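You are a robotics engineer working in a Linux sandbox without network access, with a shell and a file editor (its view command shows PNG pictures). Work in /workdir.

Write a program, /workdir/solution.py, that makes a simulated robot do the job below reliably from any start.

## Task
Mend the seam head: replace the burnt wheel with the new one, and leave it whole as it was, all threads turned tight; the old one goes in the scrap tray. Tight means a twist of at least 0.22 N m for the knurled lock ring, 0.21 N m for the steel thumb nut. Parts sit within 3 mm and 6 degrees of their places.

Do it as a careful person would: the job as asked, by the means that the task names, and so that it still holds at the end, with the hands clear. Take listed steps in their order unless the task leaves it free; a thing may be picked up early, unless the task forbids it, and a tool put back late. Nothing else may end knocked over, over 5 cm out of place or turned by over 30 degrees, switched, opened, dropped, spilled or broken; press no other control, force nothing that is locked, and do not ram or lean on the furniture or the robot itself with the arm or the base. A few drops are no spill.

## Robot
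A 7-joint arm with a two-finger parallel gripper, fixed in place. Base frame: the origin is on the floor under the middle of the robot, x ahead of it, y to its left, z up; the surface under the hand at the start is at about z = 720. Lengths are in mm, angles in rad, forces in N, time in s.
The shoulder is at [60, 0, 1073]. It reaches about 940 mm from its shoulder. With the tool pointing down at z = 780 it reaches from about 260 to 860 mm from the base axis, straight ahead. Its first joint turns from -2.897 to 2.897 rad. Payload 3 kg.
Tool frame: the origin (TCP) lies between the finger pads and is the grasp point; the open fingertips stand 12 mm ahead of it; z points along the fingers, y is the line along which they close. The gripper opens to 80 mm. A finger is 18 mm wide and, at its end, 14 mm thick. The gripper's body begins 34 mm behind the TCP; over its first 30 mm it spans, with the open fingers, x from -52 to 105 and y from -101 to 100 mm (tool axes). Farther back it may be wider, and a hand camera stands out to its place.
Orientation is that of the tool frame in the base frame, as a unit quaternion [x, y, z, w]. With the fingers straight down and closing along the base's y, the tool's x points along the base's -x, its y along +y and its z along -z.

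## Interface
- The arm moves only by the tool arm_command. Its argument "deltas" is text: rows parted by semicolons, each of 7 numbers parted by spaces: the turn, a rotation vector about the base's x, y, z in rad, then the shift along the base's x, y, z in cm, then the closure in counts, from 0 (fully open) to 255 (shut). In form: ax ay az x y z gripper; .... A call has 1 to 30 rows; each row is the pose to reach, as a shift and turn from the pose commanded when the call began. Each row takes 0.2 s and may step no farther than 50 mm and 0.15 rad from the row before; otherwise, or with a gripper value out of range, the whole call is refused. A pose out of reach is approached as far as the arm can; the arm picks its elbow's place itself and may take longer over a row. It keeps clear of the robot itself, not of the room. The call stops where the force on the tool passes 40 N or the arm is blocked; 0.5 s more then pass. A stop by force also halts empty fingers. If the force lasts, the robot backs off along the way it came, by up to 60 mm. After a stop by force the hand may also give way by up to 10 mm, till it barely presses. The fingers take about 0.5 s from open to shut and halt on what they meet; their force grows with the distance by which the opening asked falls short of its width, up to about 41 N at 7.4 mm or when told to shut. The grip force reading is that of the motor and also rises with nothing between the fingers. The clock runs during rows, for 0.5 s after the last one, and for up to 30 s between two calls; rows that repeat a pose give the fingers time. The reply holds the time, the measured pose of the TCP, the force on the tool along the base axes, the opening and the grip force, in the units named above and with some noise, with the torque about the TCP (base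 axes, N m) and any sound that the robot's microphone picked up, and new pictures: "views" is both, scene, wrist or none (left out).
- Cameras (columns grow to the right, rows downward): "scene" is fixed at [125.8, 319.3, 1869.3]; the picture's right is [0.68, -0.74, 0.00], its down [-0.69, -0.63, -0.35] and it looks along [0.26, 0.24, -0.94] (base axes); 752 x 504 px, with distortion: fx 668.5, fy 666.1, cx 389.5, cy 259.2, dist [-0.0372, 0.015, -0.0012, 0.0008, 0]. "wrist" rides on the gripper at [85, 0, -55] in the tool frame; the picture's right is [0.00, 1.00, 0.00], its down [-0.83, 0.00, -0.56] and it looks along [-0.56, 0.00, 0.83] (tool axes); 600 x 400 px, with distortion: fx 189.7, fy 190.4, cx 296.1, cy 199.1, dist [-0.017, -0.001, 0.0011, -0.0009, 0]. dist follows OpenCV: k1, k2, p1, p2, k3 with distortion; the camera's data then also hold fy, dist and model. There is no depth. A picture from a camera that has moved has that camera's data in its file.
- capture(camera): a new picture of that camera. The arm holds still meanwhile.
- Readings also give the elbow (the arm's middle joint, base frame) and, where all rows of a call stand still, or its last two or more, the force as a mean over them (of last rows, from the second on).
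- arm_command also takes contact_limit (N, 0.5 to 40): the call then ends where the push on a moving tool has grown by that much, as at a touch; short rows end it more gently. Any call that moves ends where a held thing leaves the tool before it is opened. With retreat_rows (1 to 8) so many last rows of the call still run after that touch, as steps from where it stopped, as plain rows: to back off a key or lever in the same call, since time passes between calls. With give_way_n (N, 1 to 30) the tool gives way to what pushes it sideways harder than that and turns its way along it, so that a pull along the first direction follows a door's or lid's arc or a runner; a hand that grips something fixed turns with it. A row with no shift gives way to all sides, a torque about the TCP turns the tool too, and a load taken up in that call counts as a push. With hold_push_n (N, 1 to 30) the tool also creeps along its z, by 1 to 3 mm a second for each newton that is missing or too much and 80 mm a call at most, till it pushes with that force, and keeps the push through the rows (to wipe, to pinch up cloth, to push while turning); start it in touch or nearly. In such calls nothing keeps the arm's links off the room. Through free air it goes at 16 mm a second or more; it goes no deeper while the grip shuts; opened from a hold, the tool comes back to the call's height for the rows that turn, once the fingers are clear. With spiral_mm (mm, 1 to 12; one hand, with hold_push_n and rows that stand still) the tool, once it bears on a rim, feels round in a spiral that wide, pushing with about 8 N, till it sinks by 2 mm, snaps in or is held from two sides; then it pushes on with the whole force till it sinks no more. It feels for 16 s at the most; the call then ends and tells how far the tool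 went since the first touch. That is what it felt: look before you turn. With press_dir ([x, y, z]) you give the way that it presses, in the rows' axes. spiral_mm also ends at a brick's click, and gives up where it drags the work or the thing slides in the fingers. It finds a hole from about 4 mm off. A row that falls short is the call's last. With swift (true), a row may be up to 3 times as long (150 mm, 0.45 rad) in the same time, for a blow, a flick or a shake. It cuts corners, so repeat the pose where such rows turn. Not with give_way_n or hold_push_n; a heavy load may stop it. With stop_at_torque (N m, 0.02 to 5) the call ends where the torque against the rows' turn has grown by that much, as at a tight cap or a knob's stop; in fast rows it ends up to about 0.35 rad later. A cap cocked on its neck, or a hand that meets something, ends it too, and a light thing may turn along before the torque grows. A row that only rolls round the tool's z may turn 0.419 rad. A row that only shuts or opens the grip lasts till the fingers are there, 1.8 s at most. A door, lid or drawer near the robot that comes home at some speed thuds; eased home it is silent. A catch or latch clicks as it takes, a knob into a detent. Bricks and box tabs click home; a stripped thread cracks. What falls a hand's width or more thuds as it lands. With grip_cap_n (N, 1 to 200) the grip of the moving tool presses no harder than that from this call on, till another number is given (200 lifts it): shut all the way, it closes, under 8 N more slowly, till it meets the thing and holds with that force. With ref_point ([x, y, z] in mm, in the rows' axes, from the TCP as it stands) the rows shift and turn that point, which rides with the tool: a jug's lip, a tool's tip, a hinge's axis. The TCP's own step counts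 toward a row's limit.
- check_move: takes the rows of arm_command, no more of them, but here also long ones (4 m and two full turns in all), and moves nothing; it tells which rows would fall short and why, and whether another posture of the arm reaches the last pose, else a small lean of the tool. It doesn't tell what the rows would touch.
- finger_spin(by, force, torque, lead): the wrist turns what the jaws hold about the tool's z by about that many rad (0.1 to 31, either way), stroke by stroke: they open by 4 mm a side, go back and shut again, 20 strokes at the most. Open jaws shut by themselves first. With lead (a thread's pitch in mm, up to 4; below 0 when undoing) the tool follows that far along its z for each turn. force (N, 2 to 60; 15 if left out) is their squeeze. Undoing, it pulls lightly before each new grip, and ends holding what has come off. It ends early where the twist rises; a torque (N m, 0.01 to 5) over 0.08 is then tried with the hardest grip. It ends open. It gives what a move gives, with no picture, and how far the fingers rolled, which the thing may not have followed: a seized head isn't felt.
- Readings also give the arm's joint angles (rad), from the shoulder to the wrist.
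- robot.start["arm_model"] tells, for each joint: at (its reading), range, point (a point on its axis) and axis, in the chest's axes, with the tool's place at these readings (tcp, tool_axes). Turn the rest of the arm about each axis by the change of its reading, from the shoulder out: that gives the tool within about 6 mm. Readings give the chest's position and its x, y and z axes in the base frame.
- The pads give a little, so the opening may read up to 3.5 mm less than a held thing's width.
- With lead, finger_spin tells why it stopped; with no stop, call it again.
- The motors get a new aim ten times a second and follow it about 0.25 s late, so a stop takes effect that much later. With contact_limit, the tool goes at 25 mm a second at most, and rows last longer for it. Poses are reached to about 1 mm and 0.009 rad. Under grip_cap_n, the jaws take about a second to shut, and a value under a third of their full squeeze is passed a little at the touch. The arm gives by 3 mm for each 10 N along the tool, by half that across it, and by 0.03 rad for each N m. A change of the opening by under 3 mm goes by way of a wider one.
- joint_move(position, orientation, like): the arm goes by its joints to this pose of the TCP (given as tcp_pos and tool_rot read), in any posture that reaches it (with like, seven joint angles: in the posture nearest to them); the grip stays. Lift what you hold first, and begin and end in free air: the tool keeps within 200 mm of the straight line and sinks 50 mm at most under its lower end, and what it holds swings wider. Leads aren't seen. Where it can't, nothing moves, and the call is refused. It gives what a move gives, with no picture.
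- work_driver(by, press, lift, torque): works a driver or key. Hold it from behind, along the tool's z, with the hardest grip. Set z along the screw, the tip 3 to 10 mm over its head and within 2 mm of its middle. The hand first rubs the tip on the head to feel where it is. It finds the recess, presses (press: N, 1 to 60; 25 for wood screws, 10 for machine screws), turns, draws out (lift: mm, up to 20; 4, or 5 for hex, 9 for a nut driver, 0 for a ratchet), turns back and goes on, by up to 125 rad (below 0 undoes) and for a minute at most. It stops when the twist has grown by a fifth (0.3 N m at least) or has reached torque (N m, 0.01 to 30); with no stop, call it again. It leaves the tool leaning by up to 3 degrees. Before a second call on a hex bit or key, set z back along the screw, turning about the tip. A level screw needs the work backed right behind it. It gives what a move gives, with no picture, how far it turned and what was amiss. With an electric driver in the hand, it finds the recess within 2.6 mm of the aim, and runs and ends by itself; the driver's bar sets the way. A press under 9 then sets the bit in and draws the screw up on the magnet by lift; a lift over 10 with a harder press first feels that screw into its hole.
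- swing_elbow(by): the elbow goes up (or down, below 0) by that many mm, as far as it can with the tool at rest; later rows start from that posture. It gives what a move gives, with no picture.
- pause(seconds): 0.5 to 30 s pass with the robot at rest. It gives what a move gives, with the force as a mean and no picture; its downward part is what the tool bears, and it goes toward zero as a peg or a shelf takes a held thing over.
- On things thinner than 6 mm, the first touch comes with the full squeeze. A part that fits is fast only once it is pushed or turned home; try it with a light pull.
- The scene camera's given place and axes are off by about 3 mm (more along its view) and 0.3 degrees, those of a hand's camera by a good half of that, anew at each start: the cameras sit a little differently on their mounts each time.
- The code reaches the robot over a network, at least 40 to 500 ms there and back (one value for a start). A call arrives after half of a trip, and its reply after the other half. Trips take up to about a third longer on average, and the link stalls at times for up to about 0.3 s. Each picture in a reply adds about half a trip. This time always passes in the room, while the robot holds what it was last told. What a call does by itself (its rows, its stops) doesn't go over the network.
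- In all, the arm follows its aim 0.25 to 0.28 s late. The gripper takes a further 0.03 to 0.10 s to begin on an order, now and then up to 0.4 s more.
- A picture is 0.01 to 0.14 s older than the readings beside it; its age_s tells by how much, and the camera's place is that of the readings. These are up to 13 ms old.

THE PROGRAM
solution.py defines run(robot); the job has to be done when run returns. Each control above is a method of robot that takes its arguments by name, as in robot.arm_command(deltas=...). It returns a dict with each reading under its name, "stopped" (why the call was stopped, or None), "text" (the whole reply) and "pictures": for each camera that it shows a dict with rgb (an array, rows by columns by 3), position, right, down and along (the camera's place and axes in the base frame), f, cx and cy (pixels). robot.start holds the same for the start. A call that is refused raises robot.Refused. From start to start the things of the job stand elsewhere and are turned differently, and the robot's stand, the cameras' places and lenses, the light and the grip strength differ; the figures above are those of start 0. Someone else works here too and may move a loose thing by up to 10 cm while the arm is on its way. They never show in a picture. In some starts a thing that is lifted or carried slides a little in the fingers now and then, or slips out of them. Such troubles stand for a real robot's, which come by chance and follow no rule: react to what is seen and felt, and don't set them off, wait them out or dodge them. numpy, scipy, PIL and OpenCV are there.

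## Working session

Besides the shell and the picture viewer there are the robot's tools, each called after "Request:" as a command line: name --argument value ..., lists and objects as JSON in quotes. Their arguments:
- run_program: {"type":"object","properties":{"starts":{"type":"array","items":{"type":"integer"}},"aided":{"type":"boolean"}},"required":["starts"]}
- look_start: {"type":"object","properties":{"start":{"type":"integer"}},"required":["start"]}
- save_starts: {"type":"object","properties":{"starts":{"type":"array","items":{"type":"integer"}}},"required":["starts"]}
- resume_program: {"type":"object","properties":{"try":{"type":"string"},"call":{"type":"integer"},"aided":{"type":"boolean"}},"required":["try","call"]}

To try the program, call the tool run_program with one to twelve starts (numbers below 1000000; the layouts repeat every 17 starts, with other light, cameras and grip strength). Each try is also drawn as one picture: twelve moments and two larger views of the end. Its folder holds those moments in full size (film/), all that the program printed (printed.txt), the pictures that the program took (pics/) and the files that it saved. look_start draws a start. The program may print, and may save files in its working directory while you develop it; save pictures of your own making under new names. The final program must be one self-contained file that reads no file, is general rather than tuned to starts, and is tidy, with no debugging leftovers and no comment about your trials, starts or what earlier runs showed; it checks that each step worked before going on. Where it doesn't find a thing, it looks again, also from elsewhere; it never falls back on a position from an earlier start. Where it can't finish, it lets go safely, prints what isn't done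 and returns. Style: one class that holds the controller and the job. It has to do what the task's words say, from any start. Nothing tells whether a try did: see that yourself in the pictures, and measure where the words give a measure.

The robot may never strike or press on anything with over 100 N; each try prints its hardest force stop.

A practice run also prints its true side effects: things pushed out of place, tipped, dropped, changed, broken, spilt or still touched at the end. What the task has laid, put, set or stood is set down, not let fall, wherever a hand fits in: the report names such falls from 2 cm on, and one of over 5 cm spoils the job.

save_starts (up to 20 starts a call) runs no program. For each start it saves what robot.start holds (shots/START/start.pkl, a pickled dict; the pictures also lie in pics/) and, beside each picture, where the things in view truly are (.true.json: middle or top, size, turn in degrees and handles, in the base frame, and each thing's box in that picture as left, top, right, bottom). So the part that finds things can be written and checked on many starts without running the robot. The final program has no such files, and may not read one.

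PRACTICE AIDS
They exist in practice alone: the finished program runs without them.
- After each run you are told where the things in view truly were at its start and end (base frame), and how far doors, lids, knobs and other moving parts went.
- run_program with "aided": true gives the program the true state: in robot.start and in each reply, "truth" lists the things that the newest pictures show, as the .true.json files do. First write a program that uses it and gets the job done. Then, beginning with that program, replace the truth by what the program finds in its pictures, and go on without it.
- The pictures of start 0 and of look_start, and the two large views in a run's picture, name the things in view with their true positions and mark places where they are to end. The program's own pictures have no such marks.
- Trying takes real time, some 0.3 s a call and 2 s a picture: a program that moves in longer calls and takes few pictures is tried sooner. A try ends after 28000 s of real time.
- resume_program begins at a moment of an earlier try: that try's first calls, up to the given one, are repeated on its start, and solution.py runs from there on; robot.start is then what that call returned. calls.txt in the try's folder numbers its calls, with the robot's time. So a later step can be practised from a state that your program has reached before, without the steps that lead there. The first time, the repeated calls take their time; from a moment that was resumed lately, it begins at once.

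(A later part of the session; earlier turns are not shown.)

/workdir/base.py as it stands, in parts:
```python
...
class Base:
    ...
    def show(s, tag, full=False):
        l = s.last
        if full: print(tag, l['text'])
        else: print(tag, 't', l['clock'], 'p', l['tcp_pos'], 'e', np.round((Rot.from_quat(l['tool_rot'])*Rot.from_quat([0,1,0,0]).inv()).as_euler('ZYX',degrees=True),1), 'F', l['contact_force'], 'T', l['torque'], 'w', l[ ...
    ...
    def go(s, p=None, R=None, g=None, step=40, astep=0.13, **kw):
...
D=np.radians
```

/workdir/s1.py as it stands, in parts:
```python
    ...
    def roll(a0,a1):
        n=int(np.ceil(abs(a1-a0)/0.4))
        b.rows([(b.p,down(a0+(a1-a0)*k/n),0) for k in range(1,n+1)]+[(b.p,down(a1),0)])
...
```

View /workdir/pics/a.png

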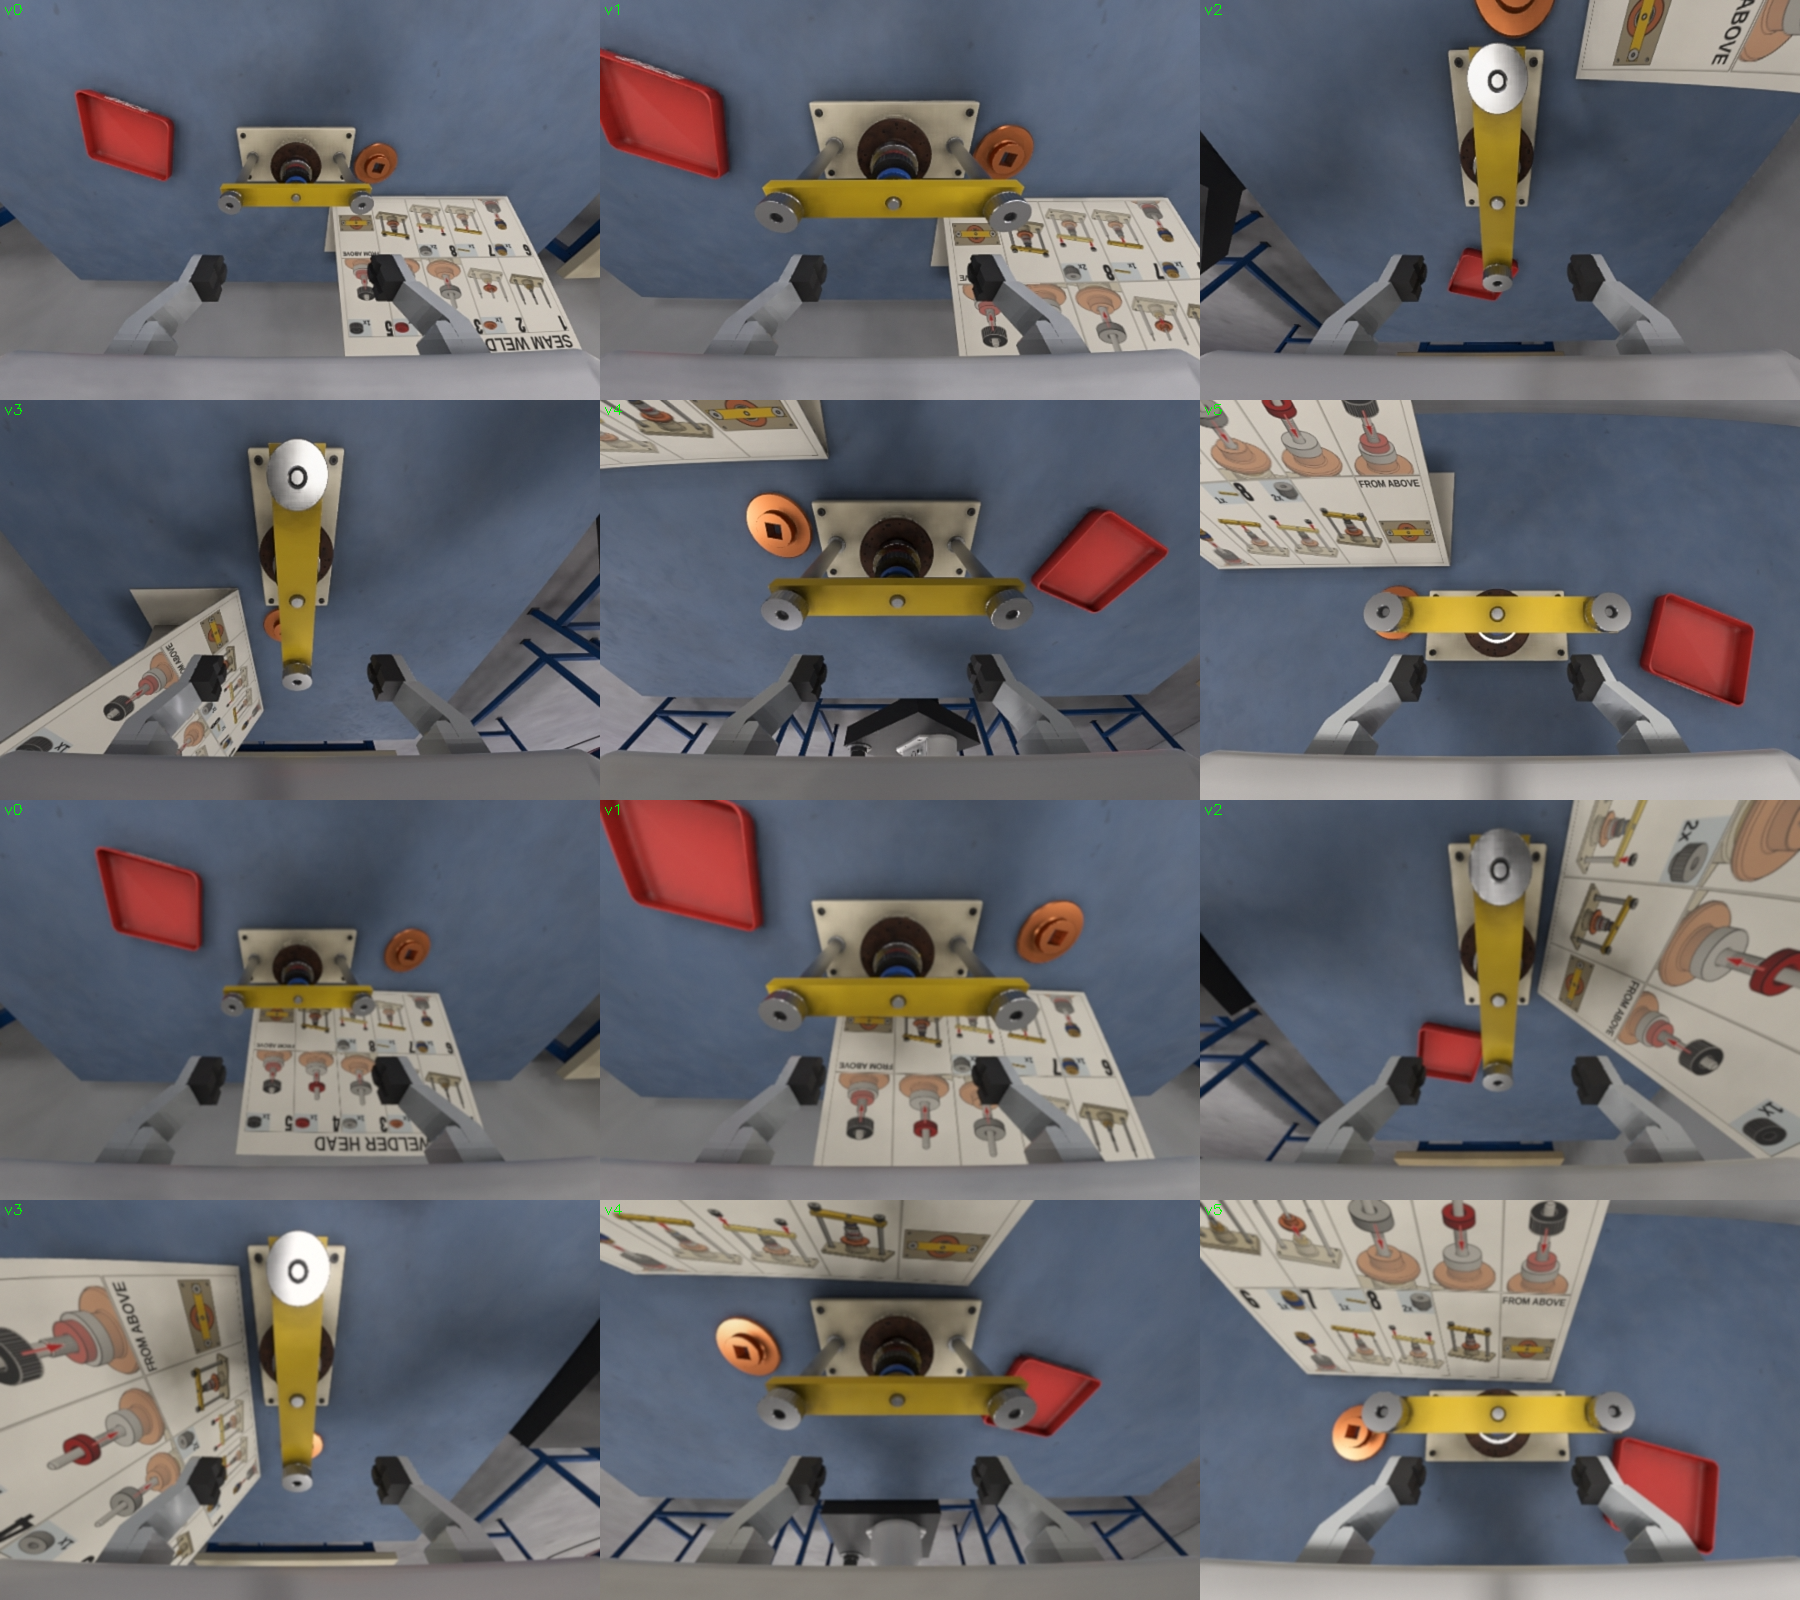

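```bash
cd /workdir && cat > dev/vis0.py <<'E'
import pickle,cv2,numpy as np,sys,time
from scipy.spatial.transform import Rotation as Rot
from scipy.optimize import least_squares
from scipy.ndimage import map_coordinates, gaussian_filter1d
np.set_printoptions(suppress=True,precision=2,linewidth=200)
def load(f): return pickle.load(open(f,'rb'))
def project(pic,P,mount):
    A=np.array([pic['right'],pic['down'],pic['along']])
    q=((P-pic['position'])@A.T-mount[:3])@Rot.from_rotvec(mount[3:]).as_matrix()
    x,y=q[...,0]/q[...,2],q[...,1]/q[...,2]; k1,k2,p1,p2,k3=pic['dist']; r=x*x+y*y; g=1+r*(k1+r*(k2+r*k3))
    return np.stack([pic['f']*(x*g+2*p1*x*y+p2*(r+2*x*x))+pic['cx'],pic['fy']*(y*g+p1*(r+2*y*y)+2*p2*x*y)+pic['cy']],-1)
def circle(r,z,x=0,y=0,n=None):
    n=n or int(np.clip(r*4,16,72))
    a=np.arange(n)*2*np.pi/n; a=np.stack([a,a+0.01],1)
    return np.stack([x+r*np.cos(a),y+r*np.sin(a),np.full_like(a,z)],-1)
def line(a,b,n):
    t=(np.arange(n)+.5)/n; t=np.stack([t,t+1e-3],1)[...,None]
    return np.array(a)*(1-t)+np.array(b)*t
def edges(pic,px,nrm,w):
    t=np.arange(-w-2,w+2.01,0.25)
    m=(px[:,None]+t[None,:,None]*nrm[:,None]).astype(np.float32)
    prof=cv2.remap(pic['rgb'].astype(np.float32),m[...,0],m[...,1],cv2.INTER_CUBIC,borderMode=cv2.BORDER_REPLICATE)
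    g=np.linalg.norm(gaussian_filter1d(prof,2.5,axis=1,order=1),axis=2)*4
    peak=(g>np.roll(g,1,1))&(g>=np.roll(g,-1,1))&(abs(t)<=w)
    sc=np.sqrt(g)*peak*np.exp(-0.5*(t/w*1.5)**2)
    k=sc.argmax(1).clip(1,len(t)-2); i=np.arange(len(k))
    a,b,c=g[i,k-1],g[i,k],g[i,k+1]
    off=t[k]+0.125*(a-c)/np.minimum(a-2*b+c,-1e-6)
    wt=np.clip((b-4)/16,0,1)*(sc.max(1)>0)
    return px+off[:,None]*nrm,wt
def fit(pics,model,x0,sig,widths,mountf):
    x=np.array(x0,float)
    for w in widths:
        obs=[]
        for p in pics:
            pp=project(p,model(x),mountf(x)); d=pp[:,1]-pp[:,0]; d/=np.linalg.norm(d,axis=1)[:,None]
            n=np.stack([-d[:,1],d[:,0]],1); e,wt=edges(p,pp[:,0],n,w)
            wt*=(pp[:,0,0]>5)&(pp[:,0,0]<595)&(pp[:,0,1]>5)&(pp[:,0,1]<345)
            obs.append((p,e,n,wt))
        s=max(0.3,w/5)
        def res(x):
            P=model(x)[:,0]
            r=np.concatenate([((project(p,P,mountf(x))-e)*n).sum(1)/s for p,e,n,wt in obs]); W=np.concatenate([o[3] for o in obs])
            return np.concatenate([W*np.sign(r)*np.sqrt(np.log1p(r*r))*0.5,(x-x0)/sig])
        x=least_squares(res,x,x_scale=sig,max_nfev=10).x
    P=model(x)[:,0]
    r=np.array([((project(p,P,mountf(x))-e)*n).sum(1) for p,e,n,wt in obs]); W=np.array([o[3] for o in obs])
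    return x,r,W
def head(g):
    bw,bz,nr,nz,nv,hr,tr,tz,sr,sz,su,sv,pu,pv,pz=g
    L=[line([s*bw,-62,bz],[s*bw,62,bz],30) for s in(-1,1)]
    L+=[circle(nr,nz,0,s*nv,48) for s in(-1,1)]+[circle(hr,nz,0,s*nv,16) for s in(-1,1)]+[circle(tr,tz,n=20)]
    L+=[circle(sr,sz,a*su,b*sv,12) for a in(-1,1) for b in(-1,1)]
    L+=[line([s*pu,-100,pz],[s*pu,100,pz],20) for s in(-1,1)]+[line([-48,s*pv,pz],[48,s*pv,pz],12) for s in(-1,1)]
    return np.concatenate(L)
G=np.array([15,159,15,177,85,4.5,6,162,4.5,18,43,98,55,110,15.])
def place(P,x): return P@Rot.from_euler('z',x[3]).as_matrix().T+x[:3]
if __name__=='__main__':
  for st in (0,1,2,3,5,6,10,15):
    ds=[load(f'runs/015_start{st}/v{k}.pkl') for k in range(6)]
    br=[x for x in ds[1]['truth'] if x['name']=='bearing bridge'][0]
    T=np.array([*br['centre'][:2],720,np.radians(br['yaw']+90)])
    pics=[d['pic'] for d in ds]
    t=time.time()
    x,r,W=fit(pics,lambda x:place(head(G),x),np.r_[T+[1,-1,2,0.01],np.zeros(6)],np.r_[10,10,10,.1,2,2,3,.004,.004,.004],[8,5,3,2,1.5],lambda x:x[4:10])
    print(st,x[:3]-T[:3],round(np.degrees(x[3]-T[3]),2),x[4:7],np.degrees(x[7:10]),((abs(r)<0.7)*(W>0.2)).mean(1),round(time.time()-t,1))
    x2,r,W=fit(pics,lambda x:place(head(x[10:]),x),np.r_[x[:2],720,x[3:],G],np.r_[10,10,.001,.1,2,2,3,.004,.004,.004,np.ones(len(G))*2],[3,2,1.5,1.5],lambda x:x[4:10])
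    print('   ',x2[:3]-T[:3],x2[4:7],np.degrees(x2[7:10]),x2[10:])
E
python3 dev/vis0.py
```

```text
0 [-0.95 -0.84  0.85] -0.01 [-0.29  0.17 -2.6 ] [-0.16 -0.11  0.04] [0.66 0.78 0.79 0.75 0.77 0.8 ] 0.5
    [-0.93 -0.82  0.  ] [-0.31  0.25 -2.27] [-0.14 -0.1   0.03] [ 15.02 160.18  14.87 177.69  84.98   4.4    4.68 162.61   4.68  18.66  42.91  97.87  55.03 110.1   14.22]
1 [ 0.81 -0.65  1.03] -0.22 [-0.71 -0.18  0.87] [-0.22  0.2   0.01] [0.7  0.67 0.78 0.76 0.74 0.78] 0.5
    [ 0.78 -0.62 -0.  ] [-0.64  0.    1.18] [-0.17  0.19 -0.02] [ 15.04 160.33  14.85 177.99  84.83   4.21   6.69 160.66   4.67  18.7   43.01  97.85  55.46 110.73  13.09]
2 [ 0.75 -0.37  0.45] -0.11 [ 3.06 -1.14  1.66] [-0.12  0.1   0.17] [0.8  0.78 0.8  0.75 0.77 0.82] 0.5
    [ 0.76 -0.27  0.  ] [ 3.16 -1.06  2.35] [-0.1   0.05  0.19] [ 14.95 159.87  14.79 177.33  84.69   4.5    4.68 162.49   4.87  19.03  42.76  97.48  54.77 109.6   14.39]
3 [-0.49 -0.27  0.36] -0.04 [-0.42  0.26 -1.91] [-0.02  0.09  0.03] [0.88 0.77 0.76 0.78 0.76 0.75] 0.5
    [-0.49 -0.2  -0.  ] [-0.5   0.38 -1.87] [ 0.01  0.11 -0.04] [ 15.01 159.54  14.84 177.35  85.01   4.68   6.72 159.82   5.2   18.06  43.02  98.12  54.91 110.04  13.54]
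5 [0.03 0.84 0.96] -0.07 [-0.22  0.03 -2.34] [-0.21  0.2   0.02] [0.71 0.73 0.76 0.83 0.73 0.8 ] 0.5
    [ 0.03  0.84 -0.  ] [-0.17  0.22 -2.17] [-0.16  0.18 -0.03] [ 15.08 159.97  14.85 178.11  84.86   4.3    6.71 160.53   4.84  18.56  43.06  98.03  55.51 110.89  12.39]
6 [0.11 0.59 1.16] 0.09 [-1.7   1.01 -2.86] [-0.22  0.12 -0.11] [0.65 0.74 0.77 0.76 0.75 0.81] 0.5
    [ 0.13  0.59 -0.  ] [-1.66  1.07 -2.91] [-0.2   0.12 -0.16] [ 15.13 160.41  14.9  177.95  85.2    4.35   6.72 160.42   4.68  18.7   43.09  98.07  55.3  110.69  13.44]
10 [0.17 0.83 0.98] -0.3 [ 0.13 -1.95 -2.11] [-0.09 -0.12  0.29] [0.77 0.65 0.77 0.72 0.8  0.77] 0.5
    [ 0.13  0.86 -0.  ] [ 0.13 -1.87 -2.87] [-0.06 -0.11  0.36] [ 15.13 160.19  14.93 177.89  85.52   4.57   6.75 160.3    5.1   17.34  43.32  98.77  55.55 111.07  12.55]
15 [-0.08 -0.79  0.81] 0.04 [-1.58 -1.93  1.69] [-0.14  0.17 -0.03] [0.68 0.81 0.77 0.7  0.79 0.8 ] 0.5
    [-0.08 -0.79  0.  ] [-1.66 -2.01  1.58] [-0.15  0.19 -0.04] [ 15.08 159.95  14.92 177.68  85.2    4.32   4.75 162.43   4.57  18.65  43.02  98.    55.05 110.11  14.96]
```

```bash
cd /workdir && cat > dev/vis1.py <<'E'
from vis0 import *
G=np.array([15.05,159,14.9,176.9,85,4.4,6.7,159,4.7,17.6,43,98,55.1,110.2,13.2])
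for st in (0,1,2,3,5,6,10,15):
    ds=[load(f'runs/015_start{st}/v{k}.pkl') for k in range(6)]
    br=[x for x in ds[1]['truth'] if x['name']=='bearing bridge'][0]
    T=np.array([*br['centre'][:2],720,np.radians(br['yaw']+90)])
    pics=[d['pic'] for d in ds]
    H=head(G)
    x,r,W=fit(pics,lambda x:place(H,x),np.r_[T+[1,-1,2,0.01],np.zeros(6)],np.r_[10,10,10,.1,2,2,3,.004,.004,.004],[8,5,3,2,1.5],lambda x:x[4:10])
    print(st,x[:3]-T[:3],round(np.degrees(x[3]-T[3]),2),x[4:7],np.degrees(x[7:10]),((abs(r)<0.7)*(W>0.2)).mean(1))
    o=[]
    for p in pics:
        y,r,W=fit([p],lambda y:place(H,y),x[:4],np.r_[10,10,10,.1],[3,2,1.5],lambda y:x[4:10])
        o.append(np.r_[y[:3]-x[:3],np.degrees(y[3]-x[3])])
    print('    ',*o)
E
cd /workdir && PYTHONPATH=dev python3 dev/vis1.py
```

```text
Traceback (most recent call last):
  File "/workdir/dev/vis1.py", line 1, in <module>
    from vis0 import *
  File "/workdir/dev/vis0.py", line 1, in <module>
    import pickle,cv2,numpy as np,sys,time
ModuleNotFoundError: No module named 'cv2'
```

```bash
cd /workdir && python3 dev/vis1.py
```

```text
0 [-0.93 -0.84  0.99] 0.03 [-0.3   0.23 -2.51] [-0.15 -0.1   0.02] [0.7  0.83 0.83 0.81 0.81 0.85]
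     [-0.3  -0.01 -0.21 -0.05] [ 0.06  0.01 -0.09  0.02] [ 0.1   0.1   0.   -0.05] [ 0.11  0.05 -0.05  0.04] [-0.36 -0.21 -0.34  0.01] [-0.07  0.03  0.21 -0.  ]
1 [ 0.8  -0.62  1.18] -0.2 [-0.63 -0.17  0.92] [-0.22  0.18 -0.01] [0.77 0.76 0.83 0.82 0.83 0.84]
     [-0.04 -0.66  0.89  0.14] [-0.12 -0.12  0.24  0.07] [ 0.   -0.14  0.3  -0.06] [-0.23  0.07 -0.22  0.09] [ 0.14  0.28  0.2  -0.07] [ 0.03 -0.02 -0.05 -0.03]
2 [ 0.76 -0.31  0.62] -0.13 [ 3.13 -1.04  1.63] [-0.09  0.07  0.18] [0.82 0.84 0.86 0.79 0.88 0.87]
     [-0.01 -0.22 -0.39  0.16] [ 0.33  0.32 -0.09  0.13] [-0.05  0.13  0.27 -0.05] [ 0.01  0.3  -0.57  0.09] [-0.03  0.1  -0.06 -0.04] [-0.01 -0.08  0.07 -0.01]
3 [-0.5  -0.22  0.5 ] 0.01 [-0.44  0.43 -1.99] [ 0.03  0.1  -0.01] [0.9  0.82 0.83 0.84 0.85 0.79]
     [-0.01 -0.01  0.06  0.02] [-0.05  0.    0.21  0.02] [-0.12 -0.1  -0.07 -0.13] [-0.1   0.31 -0.09  0.06] [-0.05 -0.07 -0.29  0.01] [-0.03 -0.    0.16  0.01]
5 [0.05 0.83 1.1 ] -0.04 [-0.18  0.06 -2.26] [-0.2   0.18 -0.01] [0.75 0.8  0.82 0.87 0.84 0.84]
     [-0.28 -0.16  0.    0.06] [-0.12  0.03  0.07  0.08] [-0.02 -0.12  0.16 -0.03] [0.   0.16 0.16 0.  ] [ 0.26 -0.03  0.14 -0.04] [-0.01 -0.05  0.1   0.01]
6 [0.13 0.59 1.27] 0.12 [-1.62  1.09 -2.75] [-0.2   0.11 -0.15] [0.68 0.8  0.85 0.82 0.82 0.85]
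     [-0.65 -0.13  0.27  0.13] [0.14 0.27 0.2  0.08] [-0.04 -0.19  0.07 -0.13] [ 0.03 -0.03 -0.04  0.07] [-0.03 -0.01 -0.11 -0.  ] [-0.02  0.07  0.1  -0.01]
10 [0.14 0.84 1.12] -0.35 [ 0.09 -1.9  -2.05] [-0.09 -0.1   0.35] [0.8  0.76 0.88 0.8  0.87 0.85]
     [-0.18  0.03  1.05  0.03] [-0.28 -0.38  0.38  0.02] [ 0.02  0.01  0.03 -0.01] [-0.31  0.37 -0.64  0.14] [-0.44 -0.22 -0.56 -0.13] [ 0.07 -0.12  0.26  0.01]
15 [-0.07 -0.79  0.97] 0.04 [-1.6  -1.86  1.76] [-0.11  0.17 -0.03] [0.71 0.8  0.84 0.75 0.83 0.87]
     [-0.61 -0.01  0.1   0.09] [0.17 0.1  0.03 0.07] [-0.    0.03  0.21 -0.09] [-0.   -0.09 -0.37  0.08] [-0.05  0.01 -0.04  0.03] [-0.02  0.07  0.17 -0.02]
```

```bash
cd /workdir && cat > s2.py <<'E'
def att(yaw,ln): return Rot.from_euler('ZY',[yaw,ln])*Rot.from_quat([0,1,0,0])
def run(robot):
    b = Base(robot)
    def chk(poses):
        txt=[]
        for p,R in poses:
            rv=(R*b.R.inv()).as_rotvec(); d=(np.array(p)-b.p)/10
            txt.append(' '.join('%.5f'%v for v in [*rv,*d])+' 0')
        return robot.check_move(deltas='; '.join(txt))
    first=True
    # kinematic twins of the head places, turned about joint 1 to free air
    for (x,y,a) in [(650,0,0),(650,50,0),(650,100,0),(650,150,0),(650,250,0),(700,0,0),(700,100,0),(700,250,0),(566,566,45),(460,601,45),(530,530,45),(650,-100,0),(600,0,0)]:
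        r=np.hypot(x-60,y); dl=D(a)-np.arctan2(y,x-60); be=D(-12)
        c=np.array([60+r*np.cos(be),r*np.sin(be)]); az=be+dl
        b.go([500,-100,940],att(az+D(90),0))
        b.go([*c,935],att(az+np.pi,0))
        b.go([*c,935],att(az+np.pi,D(45))); q0=b.last['joint angles']; t0=b.last['clock']
        k=chk([([*c,804],b.R)])
        if first: print(k); first=False
        b.go([*c,804],step=10); b.show('%s'%((x,y,round(np.degrees(dl))),)); print('   ',q0,b.last['joint angles'],round(b.last['clock']-t0,1),k['text'][:200])
        b.go([*c,935],step=20); b.go([*c,935],att(az+np.pi,0))
    b.go([550,-100,940],att(D(45),0))
    for r in (350,420,500,580,660):
        out=[]
        for yw in (-90,-45,0,45,90,120,150,180):
            be=D(-12); c=np.array([60+r*np.cos(be),r*np.sin(be)]); y=be+D(yw)
            k=chk([([*c,935],att(y,0)),([*c,935],att(y,D(45))),([*c,736],att(y,D(45)))])
            out.append(k['text'][:12])
            if 'short' in k['text'] and r==420: print(k)
        print(r,out)
E
cat base.py s2.py > solution.py
```

```text
(no output)
```

Request:
run_program --starts '[3]' --aided true

```text
start 3: the program ran to its end; ended at 239 s after 132 calls; force stops 0; side effects: none; picture: runs/016_start3/film.png
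truly, at the start (base frame, mm): new wheel middle [652.0, 518.0, 731.0], turned -113.0 degrees; clamp flange middle [650.0, 250.0, 808.0], turned -90.0 degrees; fibre washer middle [650.0, 250.0, 818.0], turned -90.0 degrees; water swivel middle [650.0, 250.0, 854.0], turned -90.0 degrees; bearing bridge middle [650.0, 250.0, 873.0], turned -90.0 degrees; knurled lock ring middle [650.0, 250.0, 831.0], turned -90.0 degrees; steel thumb nut middle [650.0, 335.0, 888.0], turned -90.0 degrees; steel thumb nut middle [650.0, 165.0, 888.0], turned -90.0 degrees; burnt wheel middle [650.0, 250.0, 791.0], turned -90.0 degrees; scrap tray top [769.0, 43.0, 724.0], turned -116.0 degrees
truly, at the end (base frame, mm): new wheel middle [652.0, 518.0, 731.0], turned -113.0 degrees; clamp flange middle [650.0, 250.0, 808.0], turned -90.0 degrees; fibre washer middle [650.0, 250.0, 818.0], turned -90.0 degrees; water swivel middle [650.0, 250.0, 854.0], turned -90.0 degrees; bearing bridge middle [650.0, 250.0, 873.0], turned -90.0 degrees; knurled lock ring middle [650.0, 250.0, 831.0], turned -90.0 degrees; steel thumb nut middle [650.0, 335.0, 888.0], turned -90.0 degrees; steel thumb nut middle [650.0, 165.0, 888.0], turned -90.0 degrees; burnt wheel middle [650.0, 250.0, 791.0], turned -90.0 degrees; scrap tray top [769.0, 43.0, 724.0], turned -116.0 degrees; scrap tray middle [769.0, 43.0, 732.0], turned -116.0 degrees
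t the shoulder); short by 33.0 mm and 0.0 rad; no clear posture reaches the last pose from here; it does with the tool turned by [0.175, -0.035, 0.192] rad about the base axes)', 'would fall short': 'row 3 (row 3: joint 5 at its end (1 is at the shoulder); short by 33.0 mm and 0.0 rad; no clear posture reaches the last pose from here; it does with the tool turned by [0.175, -0.035, 0.192] rad about the base axes)', 'truth': [{'name': 'new wheel', 'centre': [652.0, 518.0, 731.0], 'size': [89.0, 89.0, 22.0], 'yaw': -113.0, 'tilt': 0, 'foot_top_z': [720.0, 742.0]}, {'name': 'clamp flange', 'centre': [650.0, 250.0, 808.0], 'size': [52.0, 52.0, 12.0], 'yaw': -90.0, 'tilt': 0, 'foot_top_z': [802.0, 814.0]}, {'name': 'fibre washer', 'centre': [650.0, 250.0, 818.0], 'size': [40.0, 40.0, 9.0], 'yaw': -90.0, 'tilt': 0, 'foot_top_z': [814.0, 823.0]}, {'name': 'water swivel', 'centre': [650.0, 250.0, 854.0], 'size': [34.0, 34.0, 24.0], 'yaw': -90.0, 'tilt': 0, 'foot_top_z': [842.0, 866.0]}, {'name': 'bearing bridge', 'centre': [650.0, 250.0, 873.0], 'size': [200.0, 30.0, 12.0], 'yaw': -90.0, 'tilt': 0, 'foot_top_z': [867.0, 879.0]}, {'name': 'knurled lock ring', 'centre': [650.0, 250.0, 831.0], 'size': [44.0, 44.0, 15.0], 'yaw': -90.0, 'tilt': 0, 'foot_top_z': [823.0, 838.0]}, {'name': 'steel thumb nut', 'centre': [650.0, 335.0, 888.0], 'size': [30.0, 30.0, 18.0], 'yaw': -90.0, 'tilt': 0, 'foot_top_z': [879.0, 897.0]}, {'name': 'steel thumb nut', 'centre': [650.0, 165.0, 888.0], 'size': [30.0, 30.0, 18.0], 'yaw': -90.0, 'tilt': 0, 'foot_top_z': [879.0, 897.0]}, {'name': 'burnt wheel', 'centre': [650.0, 250.0, 791.0], 'size': [89.0, 89.0, 22.0], 'yaw': -90.0, 'tilt': 0, 'foot_top_z': [780.0, 802.0]}, {'name': 'scrap tray', 'top': [769.0, 43.0, 724.0], 'size': [144.0, 124.0], 'yaw': -116.0},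 {'name': 'scrap tray', 'centre': [769.0, 43.0, 732.0], 'size': [150.0, 130.0, 25.0], 'yaw': -116.0, 'tilt': 0, 'foot_top_z': [720.0, 745.0]}], 'pictures': {}}
420 ['every row is', 'every row is', 'every row is', 'every row is', 'every row is', 'every row is', 'every row is', 'would fall s']
500 ['every row is', 'every row is', 'every row is', 'every row is', 'every row is', 'every row is', 'every row is', 'every row is']
580 ['every row is', 'every row is', 'every row is', 'every row is', 'every row is', 'every row is', 'every row is', 'every row is']
660 ['every row is', 'every row is', 'would fall s', 'every row is', 'every row is', 'every row is', 'every row is', 'every row is']
```

```bash
cd /workdir && cut -c1-330 runs/016_start3/printed.txt | sed 's/F \[.*stop/stop/'
```

```text
{'stopped': None, 'text': 'every row is in reach', 'every row is in reach': '', 'truth': [{'name': 'new wheel', 'centre': [652.0, 518.0, 731.0], 'size': [89.0, 89.0, 22.0], 'yaw': -113.0, 'tilt': 0, 'foot_top_z': [720.0, 742.0]}, {'name': 'clamp flange', 'centre': [650.0, 250.0, 808.0], 'size': [52.0, 52.0, 12.0], 'yaw': -90.0, 
(650, 0, 0) t 13.2 p [637.9, -123.7, 803.9] e [167.9  44.9  -0. ] stop 
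    [1.84, -0.485, -2.15, 2.204, -2.206, 0.22, -1.318] [1.906, -0.885, -2.232, 2.14, -2.564, 0.466, -1.222] 3.8 every row is in reach
(650, 50, -5) t 30.6 p [639.6, -122.6, 804.0] e [163.1  44.9   0.1] stop 
    [1.943, -0.422, -2.239, 2.204, -2.173, 0.243, -1.222] [1.995, -0.81, -2.29, 2.149, -2.522, 0.503, -1.1] 3.8 every row is in reach
(650, 100, -10) t 47.5 p [646.5, -124.8, 803.6] e [158.6  44.9   0.1] stop 
    [2.019, -0.396, -2.297, 2.201, -2.105, 0.286, -1.19] [2.086, -0.766, -2.356, 2.131, -2.464, 0.525, -1.023] 3.8 every row is in reach
(650, 150, -14) t 64.7 p [656.8, -126.6, 803.4] e [153.5  44.9  -0.2] stop 
    [2.105, -0.387, -2.361, 2.183, -2.009, 0.335, -1.187] [2.166, -0.745, -2.409, 2.105, -2.381, 0.553, -0.981] 3.8 every row is in reach
(650, 250, -23) t 81.7 p [686.7, -132.9, 804.5] e [145.   45.1  -0.2] stop 
    [2.203, -0.443, -2.4, 2.105, -1.841, 0.478, -1.232] [2.231, -0.791, -2.416, 2.021, -2.211, 0.658, -1.018] 3.7 every row is in reach
(700, 0, 0) t 99.8 p [686.2, -133.6, 805.0] e [168.1  45.1   0.2] stop 
    [2.023, -0.562, -2.307, 2.049, -2.072, 0.204, -1.461] [2.033, -0.923, -2.307, 1.967, -2.471, 0.401, -1.29] 4.6 every row is in reach
(700, 100, -9) t 117.1 p [693.7, -133.8, 803.9] e [159.   45.1  -0.1] stop 
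    [2.101, -0.52, -2.354, 2.054, -1.988, 0.305, -1.367] [2.168, -0.845, -2.405, 1.963, -2.386, 0.473, -1.127] 3.8 every row is in reach
(700, 250, -21) t 134.5 p [733.5, -142.0, 805.3] e [146.6  44.9  -0.1] stop 
    [2.251, -0.567, -2.426, 1.95, -1.787, 0.483, -1.37] [2.272, -0.888, -2.426, 1.854, -2.15, 0.621, -1.161] 3.8 every row is in reach
(566, 566, -3) t 151.4 p [803.3, -156.7, 804.4] e [164.7  44.9  -0.2] stop 
    [2.231, -0.827, -2.386, 1.674, -1.684, 0.311, -1.892] [2.276, -1.115, -2.416, 1.522, -2.084, 0.34, -1.644] 3.8 every row is in reach
(460, 601, -11) t 168.6 p [765.9, -150.6, 803.9] e [156.7  45.2  -0.1] stop 
    [2.241, -0.688, -2.423, 1.817, -1.796, 0.375, -1.583] [2.267, -0.988, -2.433, 1.702, -2.185, 0.464, -1.349] 3.8 every row is in reach
(530, 530, -3) t 185.8 p [753.2, -146.9, 804.3] e [164.6  45.    0.1] stop 
    [2.169, -0.691, -2.391, 1.852, -1.836, 0.271, -1.676] [2.217, -0.991, -2.421, 1.721, -2.267, 0.36, -1.401] 3.8 every row is in reach
(650, -100, 10) t 202.7 p [644.2, -123.9, 804.2] e [177.8  44.9   0.1] stop 
    [1.845, -0.565, -2.187, 2.129, -2.241, 0.093, -1.48] [1.869, -0.963, -2.222, 2.068, -2.602, 0.326, -1.393] 3.8 every row is in reach
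(600, 0, 0) t 220.7 p [587.9, -112.9, 804.2] e [167.8  44.8  -0.1] stop 
    [2.03, -0.244, -2.334, 2.279, -2.615, 0.099, -0.723] [1.984, -0.675, -2.323, 2.279, -2.731, 0.436, -0.883] 3.8 every row is in reach
350 ['every row is', 'every row is', 'every row is', 'every row is', 'every row is', 'every row is', 'would fall s', 'would fall s']
{'stopped': None, 'text': 'would fall short: row 3 (row 3: joint 5 at its end (1 is at the shoulder); short by 33.0 mm and 0.0 rad; no clear posture reaches the last pose from here; it does with the tool turned by [0.175, -0.035, 0.192] rad about the base axes)', 'would fall short': 'row 3 (row 3: joint 5 at its end (1 is at the
420 ['every row is', 'every row is', 'every row is', 'every row is', 'every row is', 'every row is', 'every row is', 'would fall s']
500 ['every row is', 'every row is', 'every row is', 'every row is', 'every row is', 'every row is', 'every row is', 'every row is']
580 ['every row is', 'every row is', 'every row is', 'every row is', 'every row is', 'every row is', 'every row is', 'every row is']
660 ['every row is', 'every row is', 'would fall s', 'every row is', 'every row is', 'every row is', 'every row is', 'every row is']
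```

```bash
cd /workdir && cut -c1-230 runs/014_start7/printed.txt | head -14; grep -h -i "stop [a-z]" runs/01[013]_start7/printed.txt | cut -c1-250 | head -20; tail -22 runs/014_start7/printed.txt | cut -c1-200; head -3 runs/014_start7/calls.txt | cut -c1-200; wc -l runs/01[134]_start7/calls.txt
```

```text
in [3, 0] t 1145.0 p [703.8, 135.5, 910.7] e [-160.1    0.2    0.3] F [-0.4, 0.7, 1.0] T [-0.02, 0.01, 0.01] w 27.5 ff 38.8 stop stopped in row 1: the force on the tool changed by as much as was aske
in [2.2, 0] t 1149.1 p [702.8, 135.5, 910.8] e [-160.1    0.2    0.3] F [-1.5, 0.7, -0.6] T [0.0, 0.06, -0.05] w 27.5 ff 39.2 stop stopped in row 1: the force on the tool changed by as much as was aske
in [1.5, 0] t 1154.0 p [701.5, 134.7, 910.6] e [-160.1    0.1    0.2] F [0.2, -0.7, -0.6] T [-0.02, -0.01, -0.02] w 27.5 ff 39.0 stop stopped in row 1: the force on the tool changed by as much as was aske
in [0, 2.2] t 1159.0 p [701.2, 137.3, 910.4] e [-160.1   -0.2    0.1] F [-1.2, -0.5, 0.5] T [0.05, 0.05, 0.01] w 27.5 ff 38.9 stop stopped in row 1: the force on the tool changed by as much as was aske
in [0, -1.5] t 1163.4 p [699.9, 135.0, 904.2] e [-160.1   -0.1   -0. ] F [1.2, 3.7, -0.2] T [0.05, 0.0, 0.0] w 27.5 ff 39.4 stop stopped in row 1: the force on the tool changed by as much as was aske
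in [0.8, 0] t 1167.6 p [700.8, 135.7, 909.9] e [-160.1   -0.1   -0. ] F [-0.2, 0.7, 0.7] T [0.01, 0.03, 0.01] w 27.5 ff 38.9 stop stopped in row 1: the force on the tool changed by as much as was aske
in [0, 0] t 1172.1 p [699.9, 135.0, 904.3] e [-160.1   -0.2   -0.2] F [1.3, -0.1, -0.6] T [0.02, -0.02, 0.02] w 27.5 ff 39.5 stop stopped in row 1: the force on the tool changed by as much as was aske
    T steel thumb nut [700.0, 135.0, 895.0] yaw 43.0 tilt 0 [886.0, 904.0]
    T steel thumb nut [500.0, 75.0, 729.0] yaw 179.0 tilt 0 [720.0, 738.0]
stroke 0 t 1175.2 p [699.9, 134.9, 903.4] e [-70.2  -0.1   0.1] F [-2.4, -3.0, 2.0] T [0.02, 0.01, 0.01] w 27.5 ff 39.4 stop 
[0.028, 0.522, 0.201, 1.798, -0.138, 0.836, 1.52]
    T steel thumb nut [700.0, 135.0, 895.0] yaw 133.0 tilt 0 [886.0, 904.0]
    T steel thumb nut [500.0, 75.0, 729.0] yaw 179.0 tilt 0 [720.0, 738.0]
 grip t 1179.8 p [700.3, 135.1, 903.6] e [-160.    -0.1    0.3] F [-1.0, -3.3, 0.1] T [0.01, -0.03, 0.02] w 27.5 ff 38.6 stop 
touch t 762.1 p [697.6, 49.2, 828.9] e [-179.8   45.    -0. ] F [-1.3, 0.5, 1.4] T [-0.04, 0.02, 0.0] w 47.0 ff 0.0 stop stopped in row 6: the force on the tool changed by as much as was aske
down t 778.0 p [741.5, -149.7, 736.0] e [-179.9   44.9    0.1] F [-0.1, 0.1, 1.1] T [0.02, 0.02, 0.05] w 39.2 ff 38.7 stop stopped in row 2: the force on the tool changed by as much as was aske
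down t 809.8 p [760.6, -229.3, 750.0] e [179.6  45.   -0.2] F [0.1, 1.9, -2.0] T [-0.03, 0.04, -0.06] w 51.6 ff 39.3 stop stopped in row 2: the force on the tool changed by as much as was aske
touch t 826.8 p [697.2, 50.1, 803.0] e [179.7  45.3  -0.1] F [-0.4, 0.0, 0.7] T [-0.03, 0.03, -0.01] w 53.6 ff 0.2 stop stopped in row 7: the force on the tool changed by as much as was aske
down t 844.0 p [605.1, -217.1, 750.1] e [179.6  45.   -0.2] F [0.2, -0.3, -4.4] T [-0.05, 0.14, 0.04] w 45.3 ff 39.2 stop stopped in row 2: the force on the tool changed by as much as was aske
down t 872.2 p [540.3, 299.4, 742.4] e [110.    0.3   0.1] F [0.0, 0.5, -5.4] T [0.01, 0.01, 0.0] w 45.5 ff 39.1 stop stopped in row 1: the force on the tool changed by as much as was aske
in t 899.0 p [698.5, 49.5, 823.8] e [179.9  45.   -0.1] F [0.9, -1.1, -5.7] T [0.01, 0.05, 0.03] w 45.4 ff 38.9 stop stopped in row 20: the force on the tool changed by as much as was ask
in t 924.8 p [697.5, 50.4, 820.3] e [179.8  44.7   0. ] F [-1.7, -1.7, 0.2] T [-0.03, 0.0, 0.0] w 51.4 ff 38.8 stop stopped in row 18: the force on the tool changed by as much as was ask
STOP t 1067.7 p [699.6, 49.7, 848.5] e [41.9  0.3  0.1] F [0.1, -2.1, 0.4] T [-0.05, 0.0, -0.16] w 40.1 ff 39.1 stop stopped in row 22: the torque grew by the amount asked; the commanded 
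stroke 15 t 1067.7 p [699.6, 49.7, 848.5] e [41.9  0.3  0.1] F [0.1, -2.1, 0.4] T [-0.05, 0.0, -0.16] w 40.1 ff 39.1 stop stopped in row 22: the torque grew by the amount asked; the commanded 
in t 1100.9 p [700.4, 49.6, 863.7] e [90.   0.   0.2] F [-0.4, -0.7, 1.5] T [-0.03, -0.04, 0.0] w 33.1 ff 39.0 stop stopped in row 10: the force on the tool changed by as much as was ask
in t 1121.6 p [700.1, 49.7, 880.3] e [90.  -0.2  0. ] F [-0.2, -0.3, -1.1] T [0.08, -0.02, 0.0] w 30.0 ff 38.6 stop stopped in row 7: the force on the tool changed by as much as was aske
 grip t 1223.2 p [700.5, 135.2, 897.3] e [-160.     0.2    0.4] F [0.9, -2.0, -0.1] T [0.02, -0.04, 0.0] w 27.5 ff 39.1 stop 
stroke 7 t 1228.6 p [699.9, 135.7, 896.3] e [-69.8   0.3   0.1] F [0.2, -0.4, -0.4] T [0.01, 0.04, 0.02] w 27.5 ff 38.8 stop 
[0.033, 0.532, 0.194, 1.799, -0.127, 0.822, 1.504]
    T steel thumb nut [700.0, 135.0, 888.0] yaw 42.0 tilt 0 [879.0, 897.0]
    T steel thumb nut [500.0, 75.0, 729.0] yaw 179.0 tilt 0 [720.0, 738.0]
 grip t 1232.8 p [700.5, 135.2, 896.2] e [-159.7   -0.     0.2] F [2.6, -2.1, 0.5] T [0.05, -0.01, 0.03] w 27.5 ff 39.6 stop 
STOP t 1233.9 p [700.7, 135.1, 896.2] e [-173.5   -0.     0.1] F [-0.8, -1.5, 1.5] T [-0.26, 0.08, -0.01] w 27.5 ff 39.1 stop stopped in row 3: the torque grew by the amount asked; the commanded p
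stroke 8 t 1233.9 p [700.7, 135.1, 896.2] e [-173.5   -0.     0.1] F [-0.8, -1.5, 1.5] T [-0.26, 0.08, -0.01] w 27.5 ff 39.1 stop stopped in row 3: the torque grew by the amount asked; the commanded p
[-0.585, 0.794, 0.939, 1.752, -0.756, 1.002, -2.604]
    T steel thumb nut [700.0, 135.0, 888.0] yaw 29.0 tilt 0 [879.0, 897.0]
    T steel thumb nut [500.0, 75.0, 729.0] yaw 179.0 tilt 0 [720.0, 738.0]
t t 1234.8 p [700.7, 135.1, 896.2] e [-175.1   -0.     0.1] F [1.3, 1.3, -0.1] T [-0.03, 0.1, 0.31] w 27.5 ff 39.0 stop 
t t 1235.6 p [700.7, 135.0, 896.2] e [-177.5   -0.     0.1] F [-0.9, -1.2, 1.3] T [-0.37, 0.08, 0.35] w 27.5 ff 39.0 stop 
t t 1236.3 p [700.7, 135.0, 896.2] e [-179.8    0.     0. ] F [2.5, 0.5, 0.0] T [-0.2, 0.14, 0.39] w 27.5 ff 38.8 stop 
t t 1237.1 p [700.7, 135.0, 896.2] e [178.1   0.    0. ] F [1.6, 0.3, -0.3] T [0.33, -0.08, 0.38] w 27.5 ff 39.1 stop 
t t 1237.9 p [700.7, 134.9, 896.1] e [176.   0.   0.] F [-2.1, -0.9, 0.8] T [-0.21, 0.03, 0.45] w 27.5 ff 38.8 stop 
t t 1238.7 p [700.7, 134.9, 896.1] e [173.7   0.    0. ] F [-2.5, -2.4, 1.3] T [-0.02, -0.04, 0.5] w 27.5 ff 39.4 stop 
t t 1239.4 p [700.7, 134.9, 896.1] e [171.7   0.    0. ] F [0.6, -1.3, -0.5] T [0.2, -0.12, 0.57] w 27.4 ff 38.3 stop 
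    T steel thumb nut [700.0, 135.0, 888.0] yaw 16.0 tilt 0 [879.0, 897.0]
    T steel thumb nut [500.0, 75.0, 729.0] yaw 179.0 tilt 0 [720.0, 738.0]
    T steel thumb nut [700.0, 135.0, 888.0] yaw 16.0 tilt 0 [879.0, 897.0]
    T steel thumb nut [500.0, 75.0, 729.0] yaw 179.0 tilt 0 [720.0, 738.0]
1 2.5 s arm_command
2 4.7 s arm_command
3 5.6 s arm_command
  374 runs/011_start7/calls.txt
  497 runs/013_start7/calls.txt
  570 runs/014_start7/calls.txt
 1441 total
```

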